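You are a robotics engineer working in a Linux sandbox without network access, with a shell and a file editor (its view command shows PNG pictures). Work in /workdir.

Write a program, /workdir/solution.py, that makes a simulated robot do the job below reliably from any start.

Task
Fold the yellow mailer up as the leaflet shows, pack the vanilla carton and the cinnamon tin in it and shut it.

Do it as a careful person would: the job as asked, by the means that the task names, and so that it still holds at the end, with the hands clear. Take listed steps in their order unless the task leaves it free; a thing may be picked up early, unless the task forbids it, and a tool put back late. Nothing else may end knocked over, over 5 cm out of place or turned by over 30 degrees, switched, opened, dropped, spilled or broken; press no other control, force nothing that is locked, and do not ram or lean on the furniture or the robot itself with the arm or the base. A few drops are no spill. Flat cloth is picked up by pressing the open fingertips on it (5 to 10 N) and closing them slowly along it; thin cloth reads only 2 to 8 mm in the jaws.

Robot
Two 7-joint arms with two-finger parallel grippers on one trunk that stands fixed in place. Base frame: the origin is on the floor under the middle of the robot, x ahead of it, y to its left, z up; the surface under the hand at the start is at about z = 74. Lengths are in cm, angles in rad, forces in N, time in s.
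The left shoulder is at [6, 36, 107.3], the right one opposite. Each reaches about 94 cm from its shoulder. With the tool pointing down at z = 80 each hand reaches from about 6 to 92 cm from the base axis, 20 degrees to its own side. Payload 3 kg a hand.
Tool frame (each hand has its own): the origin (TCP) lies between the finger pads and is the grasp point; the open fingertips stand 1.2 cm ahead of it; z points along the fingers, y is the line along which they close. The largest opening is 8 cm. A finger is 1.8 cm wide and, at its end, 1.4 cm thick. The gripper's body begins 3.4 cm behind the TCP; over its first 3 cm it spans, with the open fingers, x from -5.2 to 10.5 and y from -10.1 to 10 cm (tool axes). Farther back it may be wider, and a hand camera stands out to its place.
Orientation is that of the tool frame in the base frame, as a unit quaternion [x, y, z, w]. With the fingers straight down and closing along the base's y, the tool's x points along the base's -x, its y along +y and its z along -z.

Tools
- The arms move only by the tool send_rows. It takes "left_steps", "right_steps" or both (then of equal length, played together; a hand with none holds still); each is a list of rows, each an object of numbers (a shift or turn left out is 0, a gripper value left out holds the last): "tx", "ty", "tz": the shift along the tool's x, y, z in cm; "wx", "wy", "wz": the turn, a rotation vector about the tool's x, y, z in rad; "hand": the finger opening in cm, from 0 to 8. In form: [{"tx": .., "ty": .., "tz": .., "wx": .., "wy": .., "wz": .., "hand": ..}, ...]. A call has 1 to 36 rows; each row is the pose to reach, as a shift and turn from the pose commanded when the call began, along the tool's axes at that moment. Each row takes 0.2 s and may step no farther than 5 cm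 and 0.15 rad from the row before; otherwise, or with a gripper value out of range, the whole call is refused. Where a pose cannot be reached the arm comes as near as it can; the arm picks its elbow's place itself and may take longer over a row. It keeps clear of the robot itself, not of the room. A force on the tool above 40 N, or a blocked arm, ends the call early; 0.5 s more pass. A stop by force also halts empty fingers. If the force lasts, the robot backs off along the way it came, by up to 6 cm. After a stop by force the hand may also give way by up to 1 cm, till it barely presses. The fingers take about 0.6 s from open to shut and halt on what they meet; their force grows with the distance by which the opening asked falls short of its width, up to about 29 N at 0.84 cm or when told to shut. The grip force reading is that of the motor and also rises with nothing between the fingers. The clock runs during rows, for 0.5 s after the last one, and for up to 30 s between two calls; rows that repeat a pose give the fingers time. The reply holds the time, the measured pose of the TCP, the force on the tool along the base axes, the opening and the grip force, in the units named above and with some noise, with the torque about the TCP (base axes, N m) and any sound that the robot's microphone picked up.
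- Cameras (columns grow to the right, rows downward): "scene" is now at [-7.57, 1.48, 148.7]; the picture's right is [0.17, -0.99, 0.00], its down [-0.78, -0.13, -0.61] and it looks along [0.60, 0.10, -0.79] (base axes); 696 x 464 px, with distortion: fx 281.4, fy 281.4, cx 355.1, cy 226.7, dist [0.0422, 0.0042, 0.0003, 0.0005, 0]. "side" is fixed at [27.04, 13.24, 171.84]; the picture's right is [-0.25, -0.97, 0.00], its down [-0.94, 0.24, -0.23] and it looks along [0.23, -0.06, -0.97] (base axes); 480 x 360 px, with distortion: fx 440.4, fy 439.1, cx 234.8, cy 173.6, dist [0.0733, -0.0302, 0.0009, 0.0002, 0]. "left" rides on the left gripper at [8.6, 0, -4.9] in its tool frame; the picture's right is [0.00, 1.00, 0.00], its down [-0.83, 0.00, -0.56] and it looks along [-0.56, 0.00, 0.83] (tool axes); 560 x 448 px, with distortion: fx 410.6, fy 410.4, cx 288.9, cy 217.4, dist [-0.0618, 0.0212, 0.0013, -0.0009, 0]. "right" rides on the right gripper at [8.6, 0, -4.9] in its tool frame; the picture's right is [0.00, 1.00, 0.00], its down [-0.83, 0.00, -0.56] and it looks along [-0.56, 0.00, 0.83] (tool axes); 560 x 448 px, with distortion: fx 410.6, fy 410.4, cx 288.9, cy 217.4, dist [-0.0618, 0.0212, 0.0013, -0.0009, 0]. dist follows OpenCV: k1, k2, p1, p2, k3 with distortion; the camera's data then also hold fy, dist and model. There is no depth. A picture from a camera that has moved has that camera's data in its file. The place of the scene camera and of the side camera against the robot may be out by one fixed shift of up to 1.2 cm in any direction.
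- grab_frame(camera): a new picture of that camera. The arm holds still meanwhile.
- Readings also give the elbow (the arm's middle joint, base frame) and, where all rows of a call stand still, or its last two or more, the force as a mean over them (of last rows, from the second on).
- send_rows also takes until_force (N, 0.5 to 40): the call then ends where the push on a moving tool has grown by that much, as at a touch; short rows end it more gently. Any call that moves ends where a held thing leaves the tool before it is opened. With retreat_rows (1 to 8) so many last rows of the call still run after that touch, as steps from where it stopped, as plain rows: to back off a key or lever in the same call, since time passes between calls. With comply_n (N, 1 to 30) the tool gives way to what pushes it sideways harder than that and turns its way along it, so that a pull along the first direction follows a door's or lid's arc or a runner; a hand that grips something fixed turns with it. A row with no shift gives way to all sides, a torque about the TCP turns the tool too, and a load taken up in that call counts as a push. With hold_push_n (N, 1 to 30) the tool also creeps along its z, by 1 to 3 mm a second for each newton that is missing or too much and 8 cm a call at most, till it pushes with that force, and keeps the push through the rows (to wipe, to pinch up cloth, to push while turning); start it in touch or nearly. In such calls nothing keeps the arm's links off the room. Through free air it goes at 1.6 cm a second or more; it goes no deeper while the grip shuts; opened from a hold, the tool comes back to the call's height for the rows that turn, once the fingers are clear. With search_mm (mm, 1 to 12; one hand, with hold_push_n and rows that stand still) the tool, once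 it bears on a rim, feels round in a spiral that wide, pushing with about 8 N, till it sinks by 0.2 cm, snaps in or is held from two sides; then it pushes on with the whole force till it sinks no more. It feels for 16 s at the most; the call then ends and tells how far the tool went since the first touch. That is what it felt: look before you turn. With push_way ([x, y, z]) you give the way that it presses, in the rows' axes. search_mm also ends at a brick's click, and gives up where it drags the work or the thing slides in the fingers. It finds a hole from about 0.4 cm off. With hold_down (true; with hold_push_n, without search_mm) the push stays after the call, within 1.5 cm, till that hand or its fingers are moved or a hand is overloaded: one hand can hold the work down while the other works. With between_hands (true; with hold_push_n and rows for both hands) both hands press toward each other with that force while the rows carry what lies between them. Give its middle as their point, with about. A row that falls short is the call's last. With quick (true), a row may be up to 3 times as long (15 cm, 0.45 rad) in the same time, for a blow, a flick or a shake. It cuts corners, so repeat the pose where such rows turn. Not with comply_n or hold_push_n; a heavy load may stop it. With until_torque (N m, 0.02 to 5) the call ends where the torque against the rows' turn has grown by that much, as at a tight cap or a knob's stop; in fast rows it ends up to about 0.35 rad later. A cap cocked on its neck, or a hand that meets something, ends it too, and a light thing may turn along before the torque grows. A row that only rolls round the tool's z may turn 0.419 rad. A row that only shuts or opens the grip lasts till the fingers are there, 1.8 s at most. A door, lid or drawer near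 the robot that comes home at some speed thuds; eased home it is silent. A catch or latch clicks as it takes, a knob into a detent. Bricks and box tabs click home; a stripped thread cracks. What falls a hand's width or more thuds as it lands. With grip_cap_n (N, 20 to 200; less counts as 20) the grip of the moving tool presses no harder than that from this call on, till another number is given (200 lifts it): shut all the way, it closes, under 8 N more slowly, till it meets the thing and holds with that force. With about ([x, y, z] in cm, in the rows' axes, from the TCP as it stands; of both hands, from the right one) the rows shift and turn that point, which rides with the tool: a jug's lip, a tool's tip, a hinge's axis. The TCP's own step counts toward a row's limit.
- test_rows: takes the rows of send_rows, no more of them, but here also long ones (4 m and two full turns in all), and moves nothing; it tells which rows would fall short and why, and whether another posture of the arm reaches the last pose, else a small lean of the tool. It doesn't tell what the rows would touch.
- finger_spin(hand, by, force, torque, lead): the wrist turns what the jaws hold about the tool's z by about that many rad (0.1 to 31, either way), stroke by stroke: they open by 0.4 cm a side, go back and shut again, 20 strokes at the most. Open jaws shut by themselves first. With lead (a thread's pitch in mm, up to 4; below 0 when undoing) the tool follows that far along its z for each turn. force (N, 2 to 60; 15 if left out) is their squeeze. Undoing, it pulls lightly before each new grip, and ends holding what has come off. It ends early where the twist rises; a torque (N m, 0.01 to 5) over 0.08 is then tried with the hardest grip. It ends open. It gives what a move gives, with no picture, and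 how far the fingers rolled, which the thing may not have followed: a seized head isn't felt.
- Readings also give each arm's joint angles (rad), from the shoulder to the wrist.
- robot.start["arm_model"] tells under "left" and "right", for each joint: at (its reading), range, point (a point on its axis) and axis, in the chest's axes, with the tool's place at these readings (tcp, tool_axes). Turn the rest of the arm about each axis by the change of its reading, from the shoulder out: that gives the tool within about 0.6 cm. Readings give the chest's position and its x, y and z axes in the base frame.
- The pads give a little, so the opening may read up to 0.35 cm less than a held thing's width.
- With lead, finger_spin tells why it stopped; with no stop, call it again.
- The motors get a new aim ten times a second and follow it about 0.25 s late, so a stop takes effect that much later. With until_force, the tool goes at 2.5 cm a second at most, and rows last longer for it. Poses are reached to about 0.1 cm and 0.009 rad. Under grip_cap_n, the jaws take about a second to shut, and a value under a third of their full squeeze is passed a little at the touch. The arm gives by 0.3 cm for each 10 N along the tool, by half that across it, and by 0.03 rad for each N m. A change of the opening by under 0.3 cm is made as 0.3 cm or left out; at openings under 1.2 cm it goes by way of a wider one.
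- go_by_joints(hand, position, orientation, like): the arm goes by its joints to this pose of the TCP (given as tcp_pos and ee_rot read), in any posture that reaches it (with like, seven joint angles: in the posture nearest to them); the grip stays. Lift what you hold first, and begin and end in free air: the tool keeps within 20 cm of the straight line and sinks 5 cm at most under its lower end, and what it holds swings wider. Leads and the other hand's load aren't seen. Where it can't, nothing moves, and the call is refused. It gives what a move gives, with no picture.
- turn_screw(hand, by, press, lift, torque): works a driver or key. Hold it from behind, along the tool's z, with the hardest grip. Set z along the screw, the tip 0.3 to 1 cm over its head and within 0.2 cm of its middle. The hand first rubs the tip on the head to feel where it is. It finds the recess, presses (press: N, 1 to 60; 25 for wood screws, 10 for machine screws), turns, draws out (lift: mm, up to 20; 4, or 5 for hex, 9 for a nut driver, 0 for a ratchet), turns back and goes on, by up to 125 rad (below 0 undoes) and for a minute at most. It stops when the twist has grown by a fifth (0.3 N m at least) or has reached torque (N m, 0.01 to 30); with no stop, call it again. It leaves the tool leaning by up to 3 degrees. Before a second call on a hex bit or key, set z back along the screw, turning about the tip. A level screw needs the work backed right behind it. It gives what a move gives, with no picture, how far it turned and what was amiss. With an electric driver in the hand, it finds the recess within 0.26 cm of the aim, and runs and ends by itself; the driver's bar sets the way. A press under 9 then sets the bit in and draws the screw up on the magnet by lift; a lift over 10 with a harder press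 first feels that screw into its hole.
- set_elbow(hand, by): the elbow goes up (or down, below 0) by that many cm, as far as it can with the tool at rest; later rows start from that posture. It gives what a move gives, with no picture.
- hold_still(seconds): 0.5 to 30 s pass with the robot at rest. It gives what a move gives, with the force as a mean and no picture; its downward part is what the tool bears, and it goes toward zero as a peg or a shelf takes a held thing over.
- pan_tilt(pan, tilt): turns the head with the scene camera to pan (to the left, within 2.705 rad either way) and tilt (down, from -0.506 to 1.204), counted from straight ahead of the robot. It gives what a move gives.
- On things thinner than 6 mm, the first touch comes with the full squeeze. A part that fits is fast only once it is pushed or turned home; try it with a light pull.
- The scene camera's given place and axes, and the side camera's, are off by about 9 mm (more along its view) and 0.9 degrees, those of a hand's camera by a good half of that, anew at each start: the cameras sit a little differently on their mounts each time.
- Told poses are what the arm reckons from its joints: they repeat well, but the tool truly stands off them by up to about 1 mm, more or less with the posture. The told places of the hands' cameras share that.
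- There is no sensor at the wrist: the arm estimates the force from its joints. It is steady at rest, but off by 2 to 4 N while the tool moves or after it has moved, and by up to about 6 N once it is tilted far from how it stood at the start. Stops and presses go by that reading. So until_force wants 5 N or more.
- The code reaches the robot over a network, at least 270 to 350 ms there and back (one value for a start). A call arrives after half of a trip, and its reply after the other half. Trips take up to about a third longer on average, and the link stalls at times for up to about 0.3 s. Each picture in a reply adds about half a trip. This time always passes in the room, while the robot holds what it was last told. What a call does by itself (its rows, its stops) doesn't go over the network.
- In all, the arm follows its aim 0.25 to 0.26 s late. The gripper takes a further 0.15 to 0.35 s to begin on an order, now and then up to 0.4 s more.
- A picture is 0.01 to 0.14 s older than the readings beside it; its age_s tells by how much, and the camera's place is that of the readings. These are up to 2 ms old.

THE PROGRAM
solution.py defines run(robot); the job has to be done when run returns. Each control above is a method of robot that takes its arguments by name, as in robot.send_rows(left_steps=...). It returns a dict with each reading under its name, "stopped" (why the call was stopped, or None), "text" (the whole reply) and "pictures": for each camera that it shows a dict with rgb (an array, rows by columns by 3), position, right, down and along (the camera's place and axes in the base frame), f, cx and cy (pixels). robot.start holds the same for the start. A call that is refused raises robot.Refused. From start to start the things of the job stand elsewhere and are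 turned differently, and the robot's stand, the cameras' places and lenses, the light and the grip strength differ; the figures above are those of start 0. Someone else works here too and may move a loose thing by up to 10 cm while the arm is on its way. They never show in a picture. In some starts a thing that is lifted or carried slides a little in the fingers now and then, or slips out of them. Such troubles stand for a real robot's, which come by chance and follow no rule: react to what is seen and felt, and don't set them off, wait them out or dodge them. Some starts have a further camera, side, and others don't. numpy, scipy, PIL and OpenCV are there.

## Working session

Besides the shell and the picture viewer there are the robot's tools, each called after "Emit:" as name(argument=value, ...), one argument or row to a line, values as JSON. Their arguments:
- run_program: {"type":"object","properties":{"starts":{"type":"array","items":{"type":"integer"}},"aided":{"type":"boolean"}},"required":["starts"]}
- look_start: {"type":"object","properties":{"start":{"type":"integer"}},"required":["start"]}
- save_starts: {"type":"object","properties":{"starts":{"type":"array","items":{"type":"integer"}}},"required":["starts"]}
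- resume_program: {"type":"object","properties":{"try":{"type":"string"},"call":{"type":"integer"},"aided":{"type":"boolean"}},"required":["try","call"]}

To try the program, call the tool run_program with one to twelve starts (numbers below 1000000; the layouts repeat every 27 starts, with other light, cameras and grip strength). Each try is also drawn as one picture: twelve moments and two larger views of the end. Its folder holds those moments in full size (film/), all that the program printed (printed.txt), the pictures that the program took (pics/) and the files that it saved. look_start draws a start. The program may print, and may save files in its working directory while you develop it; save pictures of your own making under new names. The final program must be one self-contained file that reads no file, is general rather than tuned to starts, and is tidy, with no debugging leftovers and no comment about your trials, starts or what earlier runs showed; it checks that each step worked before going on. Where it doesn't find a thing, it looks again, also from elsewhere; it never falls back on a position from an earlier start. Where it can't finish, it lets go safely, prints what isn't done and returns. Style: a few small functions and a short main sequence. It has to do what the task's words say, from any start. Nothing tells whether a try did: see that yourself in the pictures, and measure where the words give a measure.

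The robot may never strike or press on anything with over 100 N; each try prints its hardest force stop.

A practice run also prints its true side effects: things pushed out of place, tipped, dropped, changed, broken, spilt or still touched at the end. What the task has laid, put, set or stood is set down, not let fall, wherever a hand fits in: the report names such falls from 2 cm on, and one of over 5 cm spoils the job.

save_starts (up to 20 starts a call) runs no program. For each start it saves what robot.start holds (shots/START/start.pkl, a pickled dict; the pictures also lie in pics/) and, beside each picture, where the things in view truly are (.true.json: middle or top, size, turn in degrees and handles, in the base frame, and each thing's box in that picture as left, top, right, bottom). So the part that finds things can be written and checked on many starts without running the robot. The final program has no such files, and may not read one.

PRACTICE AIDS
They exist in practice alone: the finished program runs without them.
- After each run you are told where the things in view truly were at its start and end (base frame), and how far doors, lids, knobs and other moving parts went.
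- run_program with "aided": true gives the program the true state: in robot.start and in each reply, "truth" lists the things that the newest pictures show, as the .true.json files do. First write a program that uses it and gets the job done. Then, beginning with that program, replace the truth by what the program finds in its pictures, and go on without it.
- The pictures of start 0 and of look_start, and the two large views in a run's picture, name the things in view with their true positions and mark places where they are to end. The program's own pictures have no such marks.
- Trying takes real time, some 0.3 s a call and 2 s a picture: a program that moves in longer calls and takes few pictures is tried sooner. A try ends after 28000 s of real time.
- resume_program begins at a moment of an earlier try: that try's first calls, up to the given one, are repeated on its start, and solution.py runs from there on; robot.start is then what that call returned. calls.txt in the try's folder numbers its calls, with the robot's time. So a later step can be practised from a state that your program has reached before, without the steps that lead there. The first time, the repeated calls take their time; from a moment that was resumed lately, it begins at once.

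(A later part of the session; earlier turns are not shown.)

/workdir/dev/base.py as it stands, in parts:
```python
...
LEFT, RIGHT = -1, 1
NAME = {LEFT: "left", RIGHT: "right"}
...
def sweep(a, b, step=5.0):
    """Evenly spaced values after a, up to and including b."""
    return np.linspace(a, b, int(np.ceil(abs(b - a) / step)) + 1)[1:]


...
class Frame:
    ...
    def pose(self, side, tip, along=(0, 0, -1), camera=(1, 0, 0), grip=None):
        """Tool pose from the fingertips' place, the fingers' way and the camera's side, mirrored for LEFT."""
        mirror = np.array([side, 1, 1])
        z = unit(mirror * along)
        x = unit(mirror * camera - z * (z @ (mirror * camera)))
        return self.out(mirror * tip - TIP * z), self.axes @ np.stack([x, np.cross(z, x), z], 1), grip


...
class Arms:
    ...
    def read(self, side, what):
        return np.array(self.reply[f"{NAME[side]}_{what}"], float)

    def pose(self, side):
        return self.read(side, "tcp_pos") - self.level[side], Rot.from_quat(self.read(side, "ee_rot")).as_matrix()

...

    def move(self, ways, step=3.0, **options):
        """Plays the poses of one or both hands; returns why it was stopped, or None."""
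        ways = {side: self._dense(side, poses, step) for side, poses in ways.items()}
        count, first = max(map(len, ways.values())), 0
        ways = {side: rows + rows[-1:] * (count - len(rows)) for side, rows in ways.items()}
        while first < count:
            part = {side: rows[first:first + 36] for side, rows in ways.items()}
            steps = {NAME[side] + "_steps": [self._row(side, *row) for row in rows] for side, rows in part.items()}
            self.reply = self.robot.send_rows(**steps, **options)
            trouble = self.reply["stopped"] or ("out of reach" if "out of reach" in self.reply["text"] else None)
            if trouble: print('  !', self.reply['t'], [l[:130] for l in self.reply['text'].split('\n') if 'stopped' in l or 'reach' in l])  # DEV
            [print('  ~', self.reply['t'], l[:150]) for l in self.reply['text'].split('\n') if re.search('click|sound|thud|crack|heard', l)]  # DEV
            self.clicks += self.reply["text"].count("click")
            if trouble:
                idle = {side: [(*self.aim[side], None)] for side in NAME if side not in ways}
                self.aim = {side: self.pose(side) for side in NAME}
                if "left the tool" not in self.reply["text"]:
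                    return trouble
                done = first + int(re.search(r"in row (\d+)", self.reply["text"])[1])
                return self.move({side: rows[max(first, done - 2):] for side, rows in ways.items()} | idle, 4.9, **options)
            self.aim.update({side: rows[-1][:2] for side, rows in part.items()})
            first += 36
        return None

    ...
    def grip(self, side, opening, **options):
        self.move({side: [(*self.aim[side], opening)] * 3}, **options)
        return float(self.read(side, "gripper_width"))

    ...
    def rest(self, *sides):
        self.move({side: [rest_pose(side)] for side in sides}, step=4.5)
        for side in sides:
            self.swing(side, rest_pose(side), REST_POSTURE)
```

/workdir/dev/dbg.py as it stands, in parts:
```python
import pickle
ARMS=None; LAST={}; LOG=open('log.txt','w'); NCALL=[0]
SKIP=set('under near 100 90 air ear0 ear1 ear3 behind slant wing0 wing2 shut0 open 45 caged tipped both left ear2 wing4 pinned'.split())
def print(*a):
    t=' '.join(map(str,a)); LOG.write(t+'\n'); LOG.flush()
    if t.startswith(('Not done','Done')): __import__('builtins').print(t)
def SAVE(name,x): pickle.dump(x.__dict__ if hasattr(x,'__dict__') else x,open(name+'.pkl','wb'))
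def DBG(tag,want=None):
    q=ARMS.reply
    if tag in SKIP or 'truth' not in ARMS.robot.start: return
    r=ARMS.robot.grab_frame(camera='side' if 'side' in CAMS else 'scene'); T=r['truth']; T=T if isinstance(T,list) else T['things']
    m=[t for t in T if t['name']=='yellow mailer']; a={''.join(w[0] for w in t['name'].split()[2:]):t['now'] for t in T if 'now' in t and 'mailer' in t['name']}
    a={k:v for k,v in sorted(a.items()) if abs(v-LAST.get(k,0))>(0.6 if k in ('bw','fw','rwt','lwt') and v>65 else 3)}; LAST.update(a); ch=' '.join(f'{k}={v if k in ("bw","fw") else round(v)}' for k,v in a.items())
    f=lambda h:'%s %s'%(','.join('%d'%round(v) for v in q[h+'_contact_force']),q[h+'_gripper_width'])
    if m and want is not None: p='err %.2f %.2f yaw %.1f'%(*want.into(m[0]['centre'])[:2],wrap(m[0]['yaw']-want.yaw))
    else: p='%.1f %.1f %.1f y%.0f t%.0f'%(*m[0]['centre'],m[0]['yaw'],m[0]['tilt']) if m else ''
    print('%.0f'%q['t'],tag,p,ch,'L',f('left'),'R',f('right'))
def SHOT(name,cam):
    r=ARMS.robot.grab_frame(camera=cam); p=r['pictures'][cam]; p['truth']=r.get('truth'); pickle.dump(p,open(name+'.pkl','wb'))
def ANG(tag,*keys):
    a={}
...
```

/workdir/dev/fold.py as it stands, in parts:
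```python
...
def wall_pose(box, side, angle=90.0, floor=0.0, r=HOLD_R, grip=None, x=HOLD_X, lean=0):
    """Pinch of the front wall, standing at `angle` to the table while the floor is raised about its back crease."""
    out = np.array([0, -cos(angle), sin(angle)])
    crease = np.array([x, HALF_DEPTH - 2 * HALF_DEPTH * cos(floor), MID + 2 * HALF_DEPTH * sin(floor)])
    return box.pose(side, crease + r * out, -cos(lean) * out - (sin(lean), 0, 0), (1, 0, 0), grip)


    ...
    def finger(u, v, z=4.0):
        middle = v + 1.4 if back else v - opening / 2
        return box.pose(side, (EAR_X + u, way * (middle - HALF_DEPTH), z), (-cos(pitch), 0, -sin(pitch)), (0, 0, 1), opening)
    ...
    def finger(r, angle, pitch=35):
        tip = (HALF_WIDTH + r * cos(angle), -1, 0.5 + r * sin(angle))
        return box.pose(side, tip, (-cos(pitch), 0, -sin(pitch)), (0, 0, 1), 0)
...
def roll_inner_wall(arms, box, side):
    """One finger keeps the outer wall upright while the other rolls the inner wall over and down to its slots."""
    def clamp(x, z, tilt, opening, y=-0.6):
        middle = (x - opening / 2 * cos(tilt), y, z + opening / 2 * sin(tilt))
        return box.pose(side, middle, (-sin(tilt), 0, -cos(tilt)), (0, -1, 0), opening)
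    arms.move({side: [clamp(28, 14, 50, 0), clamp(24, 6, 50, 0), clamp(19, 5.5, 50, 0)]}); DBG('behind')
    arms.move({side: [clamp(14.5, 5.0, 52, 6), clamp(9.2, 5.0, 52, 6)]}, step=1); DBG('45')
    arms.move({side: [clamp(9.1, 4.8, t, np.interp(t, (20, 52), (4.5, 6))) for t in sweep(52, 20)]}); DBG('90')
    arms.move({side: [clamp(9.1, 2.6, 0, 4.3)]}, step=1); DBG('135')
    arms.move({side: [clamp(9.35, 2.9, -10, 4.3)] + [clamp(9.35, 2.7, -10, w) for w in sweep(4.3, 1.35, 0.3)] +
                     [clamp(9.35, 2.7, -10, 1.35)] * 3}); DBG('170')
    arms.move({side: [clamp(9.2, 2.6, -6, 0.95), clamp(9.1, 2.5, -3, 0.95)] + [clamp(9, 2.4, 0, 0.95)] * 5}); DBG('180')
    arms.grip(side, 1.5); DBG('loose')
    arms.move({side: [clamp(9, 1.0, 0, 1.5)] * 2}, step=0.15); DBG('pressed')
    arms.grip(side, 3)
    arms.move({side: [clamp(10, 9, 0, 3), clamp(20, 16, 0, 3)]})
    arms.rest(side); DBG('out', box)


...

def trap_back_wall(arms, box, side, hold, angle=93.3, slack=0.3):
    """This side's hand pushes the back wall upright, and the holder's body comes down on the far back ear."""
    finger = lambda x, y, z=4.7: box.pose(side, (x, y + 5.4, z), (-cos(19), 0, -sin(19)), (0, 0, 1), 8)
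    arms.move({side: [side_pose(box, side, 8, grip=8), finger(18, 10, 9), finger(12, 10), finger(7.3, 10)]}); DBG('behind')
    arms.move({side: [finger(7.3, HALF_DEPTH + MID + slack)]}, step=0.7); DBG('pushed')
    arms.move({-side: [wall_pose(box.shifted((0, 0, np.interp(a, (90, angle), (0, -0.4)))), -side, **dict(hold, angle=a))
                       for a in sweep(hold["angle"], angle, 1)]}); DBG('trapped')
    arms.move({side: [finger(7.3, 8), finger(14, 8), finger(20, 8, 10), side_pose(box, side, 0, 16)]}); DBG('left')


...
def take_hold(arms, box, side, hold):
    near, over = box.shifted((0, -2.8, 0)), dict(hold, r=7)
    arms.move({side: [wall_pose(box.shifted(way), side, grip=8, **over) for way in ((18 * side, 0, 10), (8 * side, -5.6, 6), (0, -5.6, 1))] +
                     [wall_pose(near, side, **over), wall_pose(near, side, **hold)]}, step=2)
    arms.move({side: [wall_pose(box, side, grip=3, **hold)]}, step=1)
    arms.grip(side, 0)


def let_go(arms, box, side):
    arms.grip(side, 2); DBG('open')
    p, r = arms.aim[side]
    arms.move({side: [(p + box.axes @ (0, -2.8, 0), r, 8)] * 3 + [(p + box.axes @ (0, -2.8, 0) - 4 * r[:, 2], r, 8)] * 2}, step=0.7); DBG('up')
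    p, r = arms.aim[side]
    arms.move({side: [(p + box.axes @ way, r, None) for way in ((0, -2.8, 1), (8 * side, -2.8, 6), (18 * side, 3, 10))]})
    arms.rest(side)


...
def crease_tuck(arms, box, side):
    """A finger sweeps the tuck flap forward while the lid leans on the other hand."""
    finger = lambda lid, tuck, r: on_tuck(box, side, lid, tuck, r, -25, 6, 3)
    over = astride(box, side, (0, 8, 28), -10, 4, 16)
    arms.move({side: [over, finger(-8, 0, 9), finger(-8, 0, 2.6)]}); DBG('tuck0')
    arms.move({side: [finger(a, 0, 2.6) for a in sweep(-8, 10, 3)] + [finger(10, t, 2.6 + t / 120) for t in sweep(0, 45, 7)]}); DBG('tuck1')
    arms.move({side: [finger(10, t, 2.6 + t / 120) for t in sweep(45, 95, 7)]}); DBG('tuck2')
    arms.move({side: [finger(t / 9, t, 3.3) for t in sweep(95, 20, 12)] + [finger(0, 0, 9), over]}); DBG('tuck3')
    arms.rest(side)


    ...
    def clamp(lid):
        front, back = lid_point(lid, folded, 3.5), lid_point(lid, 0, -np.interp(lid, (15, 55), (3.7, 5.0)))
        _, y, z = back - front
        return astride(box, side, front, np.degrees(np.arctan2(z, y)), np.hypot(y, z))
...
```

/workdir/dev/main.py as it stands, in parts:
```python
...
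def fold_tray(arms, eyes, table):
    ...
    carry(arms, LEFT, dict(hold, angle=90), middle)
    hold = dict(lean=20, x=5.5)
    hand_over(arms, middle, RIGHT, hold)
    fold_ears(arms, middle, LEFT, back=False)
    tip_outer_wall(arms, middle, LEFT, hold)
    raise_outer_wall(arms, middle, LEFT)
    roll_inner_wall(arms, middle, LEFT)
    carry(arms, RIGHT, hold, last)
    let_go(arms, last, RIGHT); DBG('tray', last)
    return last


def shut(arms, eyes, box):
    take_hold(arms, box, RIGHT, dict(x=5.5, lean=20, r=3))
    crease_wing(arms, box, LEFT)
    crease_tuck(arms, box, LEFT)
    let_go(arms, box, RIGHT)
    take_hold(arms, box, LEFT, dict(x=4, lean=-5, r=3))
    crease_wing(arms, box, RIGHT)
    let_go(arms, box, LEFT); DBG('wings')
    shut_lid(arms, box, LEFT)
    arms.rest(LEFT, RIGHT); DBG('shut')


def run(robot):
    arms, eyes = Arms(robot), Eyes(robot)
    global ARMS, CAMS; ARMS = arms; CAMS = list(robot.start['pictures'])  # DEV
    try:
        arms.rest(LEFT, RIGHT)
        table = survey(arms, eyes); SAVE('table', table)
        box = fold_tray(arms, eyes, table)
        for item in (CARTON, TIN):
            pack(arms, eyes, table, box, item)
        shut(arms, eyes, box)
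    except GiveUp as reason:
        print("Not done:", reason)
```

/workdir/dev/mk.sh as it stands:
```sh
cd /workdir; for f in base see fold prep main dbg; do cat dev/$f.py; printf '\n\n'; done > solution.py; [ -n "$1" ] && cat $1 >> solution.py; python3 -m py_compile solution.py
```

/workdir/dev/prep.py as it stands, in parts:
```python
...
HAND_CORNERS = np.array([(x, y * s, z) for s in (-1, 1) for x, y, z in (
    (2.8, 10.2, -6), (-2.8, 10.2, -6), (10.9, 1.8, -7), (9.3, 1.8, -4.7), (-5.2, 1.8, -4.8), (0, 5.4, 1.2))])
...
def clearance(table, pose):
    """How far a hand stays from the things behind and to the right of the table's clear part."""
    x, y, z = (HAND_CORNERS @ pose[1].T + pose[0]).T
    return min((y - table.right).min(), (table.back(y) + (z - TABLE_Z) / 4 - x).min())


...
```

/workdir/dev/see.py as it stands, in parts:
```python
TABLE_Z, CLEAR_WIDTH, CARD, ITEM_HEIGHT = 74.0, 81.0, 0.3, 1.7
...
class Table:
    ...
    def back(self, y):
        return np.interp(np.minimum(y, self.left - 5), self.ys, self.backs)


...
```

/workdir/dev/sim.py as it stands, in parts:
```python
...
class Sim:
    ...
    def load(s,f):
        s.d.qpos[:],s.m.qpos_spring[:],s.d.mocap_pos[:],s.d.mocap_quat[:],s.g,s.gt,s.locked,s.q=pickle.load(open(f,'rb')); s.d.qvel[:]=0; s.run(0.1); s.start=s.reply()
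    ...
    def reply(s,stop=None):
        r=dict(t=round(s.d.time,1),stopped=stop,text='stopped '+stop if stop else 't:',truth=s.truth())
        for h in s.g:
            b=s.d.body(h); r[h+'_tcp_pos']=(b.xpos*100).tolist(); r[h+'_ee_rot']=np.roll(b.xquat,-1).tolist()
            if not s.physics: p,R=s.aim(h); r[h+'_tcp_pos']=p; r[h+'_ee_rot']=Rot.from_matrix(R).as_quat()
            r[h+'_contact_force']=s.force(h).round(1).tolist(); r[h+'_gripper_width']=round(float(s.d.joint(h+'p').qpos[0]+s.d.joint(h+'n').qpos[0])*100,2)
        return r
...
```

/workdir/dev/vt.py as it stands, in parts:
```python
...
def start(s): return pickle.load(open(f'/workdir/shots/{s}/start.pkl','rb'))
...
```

```bash
cd /workdir; python3 - <<'E'
import re
def sub(f,a,b,n=1):
    s=open(f).read(); assert s.count(a)>=1,(f,a); open(f,'w').write(s.replace(a,b) if n==0 else s.replace(a,b,n))
sub('dev/prep.py','''    """How far a hand stays from the things behind and to the right of the table's clear part."""
    x, y, z = (HAND_CORNERS @ pose[1].T + pose[0]).T
    return min((y - table.right).min(), (table.back(y) + (z - TABLE_Z) / 4 - x).min())''',
'''    """How far a hand stays from the things behind and to the right of the table's clear part, and from the robot."""
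    x, y, z = (HAND_CORNERS @ pose[1].T + pose[0]).T
    wrist = pose[0] - 21 * pose[1][:, 2]
    return min((y - table.right).min(), (table.back(y) + (z - TABLE_Z) / 4 - x).min(),
               np.hypot(wrist[0] - 6, abs(wrist[1]) - 36) - 33.5)''')
sub('dev/main.py','dict(x=4, lean=-5, r=3)','dict(x=4, lean=-12, r=3)')
sub('dev/fold.py','''    arms.move({side: [wall_pose(box, side, grip=3, **hold)]}, step=1)
    arms.grip(side, 0)
''','''    arms.move({side: [wall_pose(box, side, **hold)]}, step=1); DBG('around', box)
    arms.grip(side, 1.3)
    arms.grip(side, 0); DBG('taken', box)
''')
sub('dev/fold.py','''    arms.grip(side, 2); DBG('open')
    p, r = arms.aim[side]
    arms.move({side: [(p + box.axes @ (0, -2.8, 0), r, 8)] * 3 + [(p + box.axes @ (0, -2.8, 0) - 4 * r[:, 2], r, 8)] * 2}, step=0.7); DBG('up')
''','''    arms.grip(side, 2); DBG('open')
    arms.grip(side, 8); DBG('wide', box)
    p, r = arms.aim[side]
    arms.move({side: [(p + box.axes @ (0, -2.8, 0), r, 8), (p + box.axes @ (0, -2.8, 0) - 4 * r[:, 2], r, 8)]}, step=0.7); DBG('up', box)
''')
sub('dev/fold.py','angle=93.3, slack=0.3','angle=93.3, slack=0.2')
sub('dev/fold.py','''    arms.move({side: [clamp(9.35, 2.9, -10, 4.3)] + [clamp(9.35, 2.7, -10, w) for w in sweep(4.3, 1.35, 0.3)] +
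                     [clamp(9.35, 2.7, -10, 1.35)] * 3}); DBG('170')
    arms.move({side: [clamp(9.2, 2.6, -6, 0.95), clamp(9.1, 2.5, -3, 0.95)] + [clamp(9, 2.4, 0, 0.95)] * 5}); DBG('180')
''','''    arms.move({side: [clamp(9.35, 2.9, -10, 4.3)] + [clamp(9.35, 2.7, -10, w) for w in sweep(4.3, 1.3, 0.3)] +
                     [clamp(9.3, 2.7, -9, 1.0), clamp(9.2, 2.6, -6, 0.65), clamp(9.1, 2.5, -3, 0.65)] + [clamp(9, 2.4, 0, 0.65)] * 6}); DBG('180')
''')
sub('dev/fold.py','''    arms.move({side: [finger(a, 0, 2.6) for a in sweep(-8, 10, 3)] + [finger(10, t, 2.6 + t / 120) for t in sweep(0, 45, 7)]}); DBG('tuck1')
    arms.move({side: [finger(10, t, 2.6 + t / 120) for t in sweep(45, 95, 7)]}); DBG('tuck2')
    arms.move({side: [finger(t / 9, t, 3.3) for t in sweep(95, 20, 12)] + [finger(0, 0, 9), over]}); DBG('tuck3')
''','''    arms.move({side: [finger(a, 0, 2.8) for a in sweep(-8, 10, 3)] + [finger(10 + t / 25, t, 2.8 + t / 70) for t in sweep(0, 70, 7)]}); DBG('tuck2')
    arms.move({side: [finger(t / 7, t, 3.8) for t in sweep(70, 20, 12)] + [finger(0, 0, 9), over]}); DBG('tuck3')
''')
sub('dev/fold.py',"finger(-8, 0, 9), finger(-8, 0, 2.6)]","finger(-8, 0, 9), finger(-8, 0, 2.8)]")
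sub('dev/main.py',"    let_go(arms, last, RIGHT); DBG('tray', last)","    let_go(arms, last, RIGHT); DBG('tray', last); SHOT('tray', 'scene')")
sub('dev/main.py',"def shut(arms, eyes, box):\n","def shut(arms, eyes, box):\n    SHOT('packed', 'scene')  # DEV\n")
sub('dev/main.py',"    let_go(arms, box, RIGHT)\n","    let_go(arms, box, RIGHT); SHOT('wing1', 'scene')\n")
sub('dev/main.py',"DBG('wings')","DBG('wings'); SHOT('wing2', 'scene')")
sub('dev/main.py',"arms.rest(LEFT, RIGHT); DBG('shut')","arms.rest(LEFT, RIGHT); DBG('end'); SHOT('end', 'scene')")
sub('dev/main.py',"SAVE('table', table)","SAVE('table', table); SAVE('errors', eyes.errors)")
sub('dev/dbg.py',"    print('%.0f'%q['t'],tag,p,ch,'L',f('left'),'R',f('right'))","""    it=''
    for t in T:
        if t['name'] not in ('yellow mailer',) and 'centre' in t and 'now' not in t:
            c=np.array(t['centre'])
            if t['name'] in POS and np.linalg.norm(c-POS[t['name']])>0.8: it+=' [%s %.1f %.1f %.1f y%.0f t%.0f]'%(t['name'][:7],*c,t['yaw'],t.get('tilt',0))
            if t['name'] not in POS or np.linalg.norm(c-POS[t['name']])>0.8: POS[t['name']]=c
    print('%.0f'%q['t'],tag,p,ch,'L',f('left'),'R',f('right'),it)""")
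sub('dev/dbg.py',"ARMS=None;","ARMS=None; POS={};")
sub('dev/dbg.py',"def SHOT(name,cam):\n","def SHOT(name,cam):\n    if 'truth' not in ARMS.robot.start: return\n")
E
sed -i "s/^SKIP=set('under/SKIP=set('tuck0 shut3 shut5 shut7 135 under/" dev/dbg.py
sh dev/mk.sh; cat dev/k4.py | head -40; python3 - <<'E'
import pickle,json
T=json.load(open('/workdir/shots/0/pics/000_scene.true.json')); T=T if isinstance(T,list) else T['things']
for t in T: print({k:v for k,v in t.items() if k not in('box',)})
E
```

```text
exec(open('/workdir/dev/kd.py').read())
class E:
    def __init__(s): s.seen={}; s.errors={}
    def look(s,*a): return None
for st in map(int,sys.argv[1:]):
    T=truth(st); table=table_of(st); S=K(table); arms=Arms(S); eyes=E(); m=T['yellow mailer']; W={'b':Frame.flat(*m['centre'][:2],74,m['yaw'])}; log=[]
    P={it:Frame.flat(*T[it.name]['centre'][:2],74,T[it.name]['yaw']-90) for it in (TIN,CARTON)}
    def find_item(arms,eyes,table,item,k=None):
        o=eyes.seen.setdefault(item,P[item].origin); look_from(arms,eyes,item.side,o,0,25); return Frame(o,P[item].axes)
    where_is=lambda a,e,t,i:e.seen.setdefault(i,P[i].origin); find_blank=lambda e:W['b']; refine=lambda v,f,m:(f,1); holds=lambda a,i:True
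    if 'O' not in dir(): O=dict(stow=stow,slide=slide_blank,pick=pick)
    def pick(a,i,f,l=0): O['pick'](a,i,f,l); x=(wrap(f.yaw-P[i].yaw,)%180,l); log.append('(%d,%d)'%x if abs(x[0]-90)<89 or l else ''); return True
    def stow(a,e,t,i,p): O['stow'](a,e,t,i,p); P[i]=Frame.flat(0,0,0,-90); log.append('%s%s%s'%(i.name[0],(e.seen[i]-stowing_place(t,i))[:2].round().astype(int),S.rep() or ''))
    def slide_blank(a,e,t,p): O['slide'](a,e,t,p); c,q=choose_corners(t,p); W['b']=q[-1]; log.append('S%d/%d%s'%(len(q),len(p),S.rep() or ''))
    with contextlib.redirect_stdout(io.StringIO()):
        arms.rest(LEFT,RIGHT); S.rep()
        try: bring_to_edge(arms,eyes,table)
        except GiveUp as e: log.append(str(e))
    print(st,table.front,table.left,round(m['yaw']),*filter(None,log),flush=True)
{'name': 'yellow mailer', 'centre': [48.8, 6.6, 74.1], 'size': [17.6, 10.8, 0.3], 'yaw': -48.0, 'tilt': 0, 'foot_top_z': [74.0, 74.3]}
{'name': 'vanilla carton', 'centre': [51.8, 36.4, 74.8], 'size': [8.5, 3.0, 1.7], 'yaw': 83.0, 'tilt': 0, 'foot_top_z': [74.0, 75.7]}
{'name': 'yellow mailer inside', 'top': [49.1, 6.9, 74.3], 'size': [13.2, 8.1], 'yaw': -48.0}
{'name': 'cinnamon tin', 'centre': [51.8, -21.0, 74.8], 'size': [6.2, 4.2, 1.7], 'yaw': 1.0, 'tilt': 0, 'foot_top_z': [74.0, 75.7]}
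{'name': 'grater housing', 'centre': [57.5, -34.0, 79.0], 'size': [8.0, 6.7, 10.1], 'yaw': -90.0, 'tilt': 0, 'foot_top_z': [74.0, 84.1]}
{'name': 'shredding drum', 'centre': [47.5, -34.5, 79.5], 'size': [5.6, 5.6, 11.0], 'yaw': -90.0, 'tilt': 0, 'foot_top_z': [74.0, 85.0]}
{'name': 'yellow mailer right inner wall', 'centre': [61.0, -7.0, 74.1], 'handles': [[62.5, -8.5, 74.1]], 'moves': 'turns', 'axis': [-0.74, -0.67, 0.0], 'pivot': [59.1, -4.8, 74.1], 'now': 0.0, 'shut_open': [90.0, 0.0]}
{'name': 'yellow mailer right front ear', 'centre': [49.9, -6.9, 74.1], 'handles': [[51.5, -8.0, 74.1]], 'moves': 'turns', 'axis': [-0.74, -0.67, 0.0], 'pivot': [48.2, -5.3, 74.1], 'now': -0.0, 'shut_open': [90.0, 0.0]}
{'name': 'yellow mailer right wall top', 'centre': [58.9, -4.6, 74.1], 'moves': 'turns', 'axis': [-0.74, -0.67, 0.0], 'pivot': [58.6, -4.3, 74.1], 'now': 0.0, 'shut_open': [90.0, 0.0]}
{'name': 'yellow mailer right outer wall', 'centre': [56.7, -2.1, 74.1], 'moves': 'turns', 'axis': [-0.74, -0.67, 0.0], 'pivot': [54.7, 0.1, 74.1], 'now': -0.0, 'shut_open': [90.0, 0.0]}
{'name': 'yellow mailer right back ear', 'centre': [62.1, 4.1, 74.1], 'handles': [[63.1, 2.5, 74.1]], 'moves': 'turns', 'axis': [-0.74, -0.67, 0.0], 'pivot': [60.7, 6.0, 74.1], 'now': 0.0, 'shut_open': [90.0, 0.0]}
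{'name': 'yellow mailer left lid wing', 'centre': [54.5, 25.1, 74.1], 'handles': [[53.9, 27.3, 74.1]], 'moves': 'turns', 'axis': [0.74, 0.67, 0.0], 'pivot': [55.8, 23.3, 74.1], 'now': 0.0, 'shut_open': [90.0, 0.0]}
{'name': 'yellow mailer front wall', 'centre': [42.6, 1.1, 74.1], 'moves': 'turns', 'axis': [-0.67, 0.74, 0.0], 'pivot': [44.8, 3.0, 74.1], 'now': 0.0, 'shut_open': [90.0, 0.0]}
{'name': 'yellow dish', 'centre': [37.0, -34.0, 76.1], 'size': [8.6, 8.4, 4.3], 'yaw': -90.0, 'tilt': 0, 'foot_top_z': [74.0, 78.3]}
{'name': 'yellow mailer tuck flap', 'centre': [66.9, 23.0, 74.1], 'handles': [[68.2, 24.2, 74.1]], 'moves': 'turns', 'axis': [0.67, -0.74, 0.0], 'pivot': [64.9, 21.2, 74.1], 'now': -0.0, 'shut_open': [90.0, 0.0]}
{'name': 'yellow mailer lid', 'centre': [61.1, 17.7, 74.1], 'moves': 'turns', 'axis': [0.67, -0.74, 0.0], 'pivot': [57.2, 14.2, 74.1], 'now': -0.0, 'shut_open': [90.0, 0.0]}
```

```bash
cd /workdir; (time python3 dev/k4.py $(seq 0 13) > /tmp/k4a.txt 2>&1 &  python3 dev/k4.py $(seq 14 26) > /tmp/k4b.txt 2>&1; wait) 2>&1 | grep real; cut -c1-260 /tmp/k4a.txt /tmp/k4b.txt
```

```text
real	0m15.386s
0 28.5 51.7 -48 (90,-28) c[2 0] S23/24 the flat mailer lies where the hands cannot turn it
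1 33.5 26.7 -63 v[0 0] S17/18 S2/2 c[0 0]
2 33.5 31.7 108 v[0 0] S21/52 S9/33 S21/26 S5/5 c[0 0]
3 38.5 31.7 -170 v[0 0] S25/29 S4/4 c[0 0]
4 33.5 26.7 -140 v[0 0] S28/28 (20,-28) c[0 0]
5 43.5 46.7 -97 S10/10 (0,-28) c[-6  0] c[0 0] v[0 0]
6 33.5 41.7 97 v[0 0] S26/56{'leaflet': 0.5} S9/32 S21/25 S4/4 c[0 0]{'right': (0.0, 7)}
7 38.5 41.7 -120 v[0 0] S18/18 c[0 0]{'leaflet': -2.4, 'grater': -0.8}
8 38.5 26.7 -69 v[0 0] S15/15 (20,0) c[0 0]{'right': (0.01, 7)}
9 38.5 41.7 -173 c[0 0] S29/33 S4/4 v[0 0]
10 43.5 46.7 -136 c[-18  -2] S22/22 (20,-28) c[-6  0] c[0 0] v[0 0]
11 33.5 36.7 111 S27/51 S21/26 S5/5 v[0 0]
12 43.5 36.7 -82 S8/8 c[0 0] v[0 0]
13 43.5 36.7 134 S18/41 S21/25 S4/4 c[0 0] v[0 0]
14 33.5 36.7 -59 S14/14 c[0 0] v[0 0]
15 33.5 31.7 -16 v[2 2] S26/31{'leaflet': 0.5} S5/5 c[0 0]
16 33.5 36.7 23 c[0 0] S11/35 S21/26 S5/5
17 38.5 41.7 -115 S14/14 v[0 0]
18 33.5 41.7 -22 c[0 0] S30/30 v[0 0]
19 38.5 36.7 50 v[0 0] S26/49 S21/25 S4/4 (0,-28) c[-2  0]{'grater': 0.4, 'drum': 0.6, 'leaflet': -1.8}
20 33.5 31.7 -81 c[ 0 -2] v[0 0] S8/8
21 33.5 36.7 -46 v[0 2] S23/23 c[0 0]
22 38.5 31.7 -86 v[0 0] S8/8
23 33.5 36.7 46 v[0 0] S22/46 S20/26{'leaflet': 0.7} S5/5 (0,-28) c[0 0]{'right': (0.04, 4)}
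24 33.5 26.7 -99 S13/13 c[0 0] v[0 0]
25 38.5 36.7 -160 c[ 0 -2] v[0 0] S27/27
26 38.5 36.7 16 c[0 0] S13/36 S21/25 S4/4 v[0 0]
```

```bash
cd /workdir; grep -n -B3 -A3 -E "12[0-6]\.[0-9]" runs/051_start33/calls.txt | cut -c1-330 | head -30; cat dev/kd.py | head -70
```

```text
59-59 112.3 s grab_frame
60-60 113.4 s grab_frame
61-61 117.1 s send_rows
62:62 121.7 s send_rows
63:63 123.9 s send_rows
64:64 124.2 s grab_frame
65-65 132.1 s send_rows
66-66 133.5 s send_rows
67-67 140.9 s send_rows
"""Kinematic dry run with mocked vision: IK margins and clearances to the room."""
import sys,io,os,contextlib,json,glob,pickle; sys.path.insert(0,'/workdir/dev')
import sim,kin,numpy as np
for f in ('base','see','fold','prep','main'):
    if os.path.exists(f'/workdir/dev/{f}.py'): exec(open(f'/workdir/dev/{f}.py').read())
PTS=[]
for n,V in sim.HAND.items():
    V=np.array(V,float); PTS+=[a+(b-a)*t for i,a in enumerate(V) for b in V[:i] for t in (0,.25,.5,.75,1)] if n!='wrist' else [(4.5*np.cos(a),4.5*np.sin(a),z) for a in np.arange(8)*np.pi/4 for z in range(-12,-30,-3)]
PTS=np.unique(np.round(np.array(PTS+[(0,0,1.2)],float)),axis=0)
def room(front,L):
    d=np.array([front+19,L-86.2,74])
    B={'drum':((0,0),5.6,5.6,11),'grater':((10,.5),6.7,8,10.1),'dish':((-10.5,.5),8.5,8.5,4.3),'column':((-9,-11.5),3,3,7.5),'gbase':((6,-18.5),12,22,4),'leaf2':((30,-18.5),8,40,27),'tray':((4.2,105.5),12,9,2)}
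    return {k:(d+[c[0]-a/2,c[1]-b/2,0],d+[c[0]+a/2,c[1]+b/2,h]) for k,(c,a,b,h) in B.items()}
class K(sim.Sim):
    def __init__(s,table):
        s.physics=False; s.table=table; s.room=room(table.front,table.left); s.near={}; super().__init__()
    def reach(s,h,p,R,like=None):
        super().reach(h,p,R,like); P=PTS@R.T+p
        for k,(lo,hi) in s.room.items():
            d=np.maximum(lo-P,P-hi); d=(np.linalg.norm(d.clip(0),axis=1)+d.max(1).clip(None,0)).min()
            if d<1: s.near[k]=min(s.near.get(k,9),round(float(d),1))
        Q=P[(P[:,2]<102)&(s.table.back(P[:,1])<s.table.front+49)]
        if len(Q):
            d=(s.table.back(Q[:,1])+1+(Q[:,2]-74)/4-Q[:,0]).min()
            if d<1: s.near['leaflet']=min(s.near.get('leaflet',9),round(float(d),1))
        o='left' if h=='right' else 'right'; q,Q=s.aim(o)
        if np.linalg.norm(q-p)<30:
            d=np.linalg.norm(P[::3,None]-(PTS[::3]@Q.T+q)[None],axis=2).min()
            if d<2: s.near['hands']=min(s.near.get('hands',9),round(float(d),1))
    def rep(s,lim=0.1):
        o={k:v for k,v in s.margin.items() if 'UN' in k or v[0]<lim}; o.update(s.near); s.margin={}; s.near={}; return o
def truth(s):
    T={}
    for f in glob.glob(f'/workdir/shots/{s}/pics/*.true.json'):
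        j=json.load(open(f)); j=j if isinstance(j,list) else j['things']
        for t in j: T[t['name']]=t
    return T
def table_of(s):
    TB=pickle.load(open('/workdir/dev/tables.pkl','rb')); CAL=pickle.load(open('/workdir/dev/cal.pkl','rb')); n=[k for k in CAL if k%27==s]
    if n: t=Table(View(pickle.load(open(f'/workdir/runs/047_start{n[0]}/looks.pkl','rb'))['scene'],CAL[n[0]][0]['scene']))
    else: t=Table(View(pickle.load(open(f'/workdir/shots/{s}/start.pkl','rb'))['pictures']['scene'],np.zeros(6)))
    f,L=TB[s]; t.backs=(t.backs+f-t.front).clip(f+36); t.ys=t.ys+L-t.left; t.front,t.left,t.right=f,L,L-81; return t
def DBG(*a,**k): pass
```

```bash
cd /workdir; cat dev/kin.py | head -80; grep -n "def reach" -A28 dev/sim.py; ls runs/051_start33 runs/051_start33/film; sed -n 58,66p runs/051_start33/calls.txt; head -5 runs/051_start33/calls.txt; ls runs/051_start33/pics | head -40
```

```text
import numpy as np, pickle
from scipy.spatial.transform import Rotation as Rot
MODEL=pickle.load(open('/workdir/shots/0/start.pkl','rb'))['arm_model']; CH=np.array([0,0,107.3])
def rod(a,t):
    K=np.array([[0,-a[2],a[1]],[a[2],0,-a[0]],[-a[1],a[0],0]]); return np.eye(3)+np.sin(t)*K+(1-np.cos(t))*K@K
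def fk(h,q):
    m=MODEL[h]; R=np.eye(3); t=CH.copy(); pts=[]; ax=[]
    for i in range(7):
        a=np.array(m['axis'][i]); a=a/np.linalg.norm(a); p=np.array(m['point'][i])
        pts.append(R@p+t); ax.append(R@a)
        Q=rod(a,q[i]-m['at'][i]); t=t+R@(p-Q@p); R=R@Q
    return R@np.array(m['tcp'])+t, R@np.array(m['tool_axes']).T, np.array(pts), np.array(ax)
HOME=np.array([0.1,0.1,0.1,2.1,0,0.9,0.3])
def ik(h,p,R,q=None,pull=0.0,it=200):
    q=np.array(HOME if q is None else q,float); lo,hi=np.array(MODEL[h]['range']).T
    for k in range(it):
        t,Q,pts,ax=fk(h,q); e=np.r_[(p-t)/30,Rot.from_matrix(R@Q.T).as_rotvec()]
        J=np.vstack([np.cross(ax,t-pts).T/30,ax.T]); Ji=J.T@np.linalg.inv(J@J.T+1e-3*np.eye(6))
        dq=Ji@e
        if pull and k<it-30:
            mid=(lo+hi)/2; g=-((q-mid)/(hi-lo)*2)**3; dq+=(np.eye(7)-Ji@J)@g*pull
        elif np.linalg.norm(e)<1e-4: break
        q=np.clip(q+dq*min(1,0.3/np.abs(dq).max()),lo,hi)
    return q,np.linalg.norm(e),np.min(np.minimum(q-lo,hi-q))
110:    def reach(s,h,p,R,like=None):
111-        if not s.check: return
112-        if like is not None: s.q[h]=np.array(like)
113-        if s.q[h] is None: s.q[h]=np.array([0,-.1,0,2.2,0,1,0.])
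114-        q,e,mg=kin.ik(h,p,R,s.q[h],it=30); s.q[h]=q; lo,hi=np.array(kin.MODEL[h]['range']).T
115-        if e>0.01: s.margin[h+' UNREACH']=p.round(1).tolist()
116-        s.margin[h]=min(s.margin.get(h,(9,)),(round(float(mg),2),int(np.minimum(q-lo,hi-q).argmin()+1)))
117-    def send_rows(s,left_steps=None,right_steps=None,until_force=None,**kw):
118-        W={h:r for h,r in (('left',left_steps),('right',right_steps)) if r}; st={h:s.aim(h) for h in W}; stop=None; F0={h:s.force(h) for h in W}
119-        for i in range(len(next(iter(W.values())))):
120-            seg={}
121-            for h,rows in W.items():
122-                r=rows[i]; p0,R0=st[h]; a,A=s.aim(h)
123-                p=p0+R0@[r.get(k,0) for k in ('tx','ty','tz')]; R=R0@Rot.from_rotvec([r.get(k,0) for k in ('wx','wy','wz')]).as_matrix()
124-                seg[h]=(a,p-a,A,Rot.from_matrix(A.T@R).as_rotvec()); s.reach(h,p,R)
125-                assert np.linalg.norm(p-a)<5.01 and np.linalg.norm(seg[h][3])<0.42
126-                if 'hand' in r: s.gt[h]=r['hand']
127-            for k in range(1,21) if s.physics else (20,):
128-                for h,(a,dp,A,v) in seg.items(): s.setaim(h,a+dp*k/20,A@Rot.from_rotvec(v*k/20).as_matrix())
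129-                s.tick()
130-                if k%5==0:
131-                    for h in s.g:
132-                        F=s.force(h)
133-                        if np.linalg.norm(F)>45 or (until_force and h in W and np.linalg.norm(F-F0[h])>until_force): stop='force %s %.0f row %d'%(h,np.linalg.norm(F),i)
134-                if stop: break
135-            if stop:
136-                for h in W: s.setaim(h,s.d.body(h).xpos*100,s.d.body(h).xmat.reshape(3,3))
137-                break
138-            if s.film and i%s.film==s.film-1: s.snap()
runs/051_start33:
calls.txt
film
film.png
log.txt
pics
printed.txt
solution.py
table.pkl

runs/051_start33/film:
00_0s.png
01_50s.png
02_85s.png
03_154s.png
04_188s.png
05_228s.png
06_271s.png
07_338s.png
08_417s.png
09_576s.png
10_663s.png
11_826s.png
58 111.5 s grab_frame
59 112.3 s grab_frame
60 113.4 s grab_frame
61 117.1 s send_rows
62 121.7 s send_rows
63 123.9 s send_rows
64 124.2 s grab_frame
65 132.1 s send_rows
66 133.5 s send_rows
1 1.9 s send_rows
2 5.6 s go_by_joints
3 9.1 s go_by_joints
4 9.4 s grab_frame
5 14.0 s send_rows
000_left.json
000_left.png
000_right.json
000_right.png
000_scene.json
000_scene.png
000_side.json
000_side.png
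005_scene.json
005_scene.png
007_left.json
007_left.png
010_left.json
010_left.png
012_left.json
012_left.png
023_right.json
023_right.png
025_right.json
025_right.png
028_right.json
028_right.png
037_scene.json
037_scene.png
039_right.json
039_right.png
043_scene.json
043_scene.png
045_left.json
045_left.png
048_left.json
048_left.png
051_scene.json
051_scene.png
052_side.json
052_side.png
053_scene.json
053_scene.png
055_left.json
055_left.png
```

```bash
cd /workdir; python3 - <<'E'
def sub(f,a,b,n=1):
    s=open(f).read(); assert s.count(a)>=1,(f,a); open(f,'w').write(s.replace(a,b) if n==0 else s.replace(a,b,n))
sub('dev/prep.py','''    """How far a hand stays from the things behind and to the right of the table's clear part, and from the robot."""
    x, y, z = (HAND_CORNERS @ pose[1].T + pose[0]).T
    wrist = pose[0] - 21 * pose[1][:, 2]
    return min((y - table.right).min(), (table.back(y) + (z - TABLE_Z) / 4 - x).min(),
               np.hypot(wrist[0] - 6, abs(wrist[1]) - 36) - 33.5)''','''    """How far a hand stays from the things behind and to the right of the table's clear part."""
    x, y, z = (HAND_CORNERS @ pose[1].T + pose[0]).T
    return min((y - table.right).min(), (table.back(y) + (z - TABLE_Z) / 4 - x).min())''')
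sub('dev/base.py','def move(self, ways, step=3.0, **options):','def move(self, ways, step=3.0, tries=4, **options):')
sub('dev/base.py','''                if "left the tool" not in self.reply["text"]:
                    return trouble
                done = first + int(re.search(r"in row (\\d+)", self.reply["text"])[1])
                return self.move({side: rows[max(first, done - 2):] for side, rows in ways.items()} | idle, 4.9, **options)
''','''                harmless = re.search(r"in row (\\d+).*(left the tool|robot's body)", self.reply["text"])
                if not (harmless and tries):
                    return trouble
                rest = {side: rows[first + max(int(harmless[1]) - 2, 0):] for side, rows in ways.items()}
                return self.move(rest | idle, 1.0 if "body" in harmless[2] else 4.9, tries - 1, **options)
''')
sub('dev/base.py',"if trouble: print('  !', self.reply['t'], [l[:130]","if trouble: print('  !', self.reply['t'], [self.reply[h + '_joint angles'] for h in NAME.values()] if 'body' in self.reply['text'] else '', [l[:130]")
E
python3 - <<'E'
import pickle
s=pickle.load(open('/workdir/shots/0/start.pkl','rb')); print([k for k in s])
E
sh dev/mk.sh; python3 dev/k5.py 0 6 | cut -c1-400
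```

```text
['stopped', 'text', 't', 'left_tcp_pos', 'left_ee_rot', 'left_contact_force', 'left_ft_torque', 'left_gripper_width', 'left_gripper_force', 'left_joint angles', 'left_elbow', 'right_tcp_pos', 'right_ee_rot', 'right_contact_force', 'right_ft_torque', 'right_gripper_width', 'right_gripper_force', 'right_joint angles', 'right_elbow', 'chest position', 'chest axes', 'head pan, tilt', 'pictures', 'arm_model']Traceback (most recent call last):
  File "/workdir/dev/k5.py", line 19, in <module>
    box=fold_tray(arms,eyes,table)
  File "<string>", line 61, in fold_tray
NameError: name 'SHOT' is not defined
```

```bash
cd /workdir; echo "SHOT=SAVE=DBG" >> dev/kd.py; python3 dev/k5.py 0 6 | cut -c1-600
```

```text
0 28.5 51.7 lane 4.0 [46. 10.] pinned{left:(0.05,4)} under{left:(0.07,4)} behind{leaflet:-0.1} pushed{leaflet:0.5} press{right:(0.05,2)} off{right:(0.06,2)}
6 33.5 41.7 lane 0.0 [46. -0.]
```

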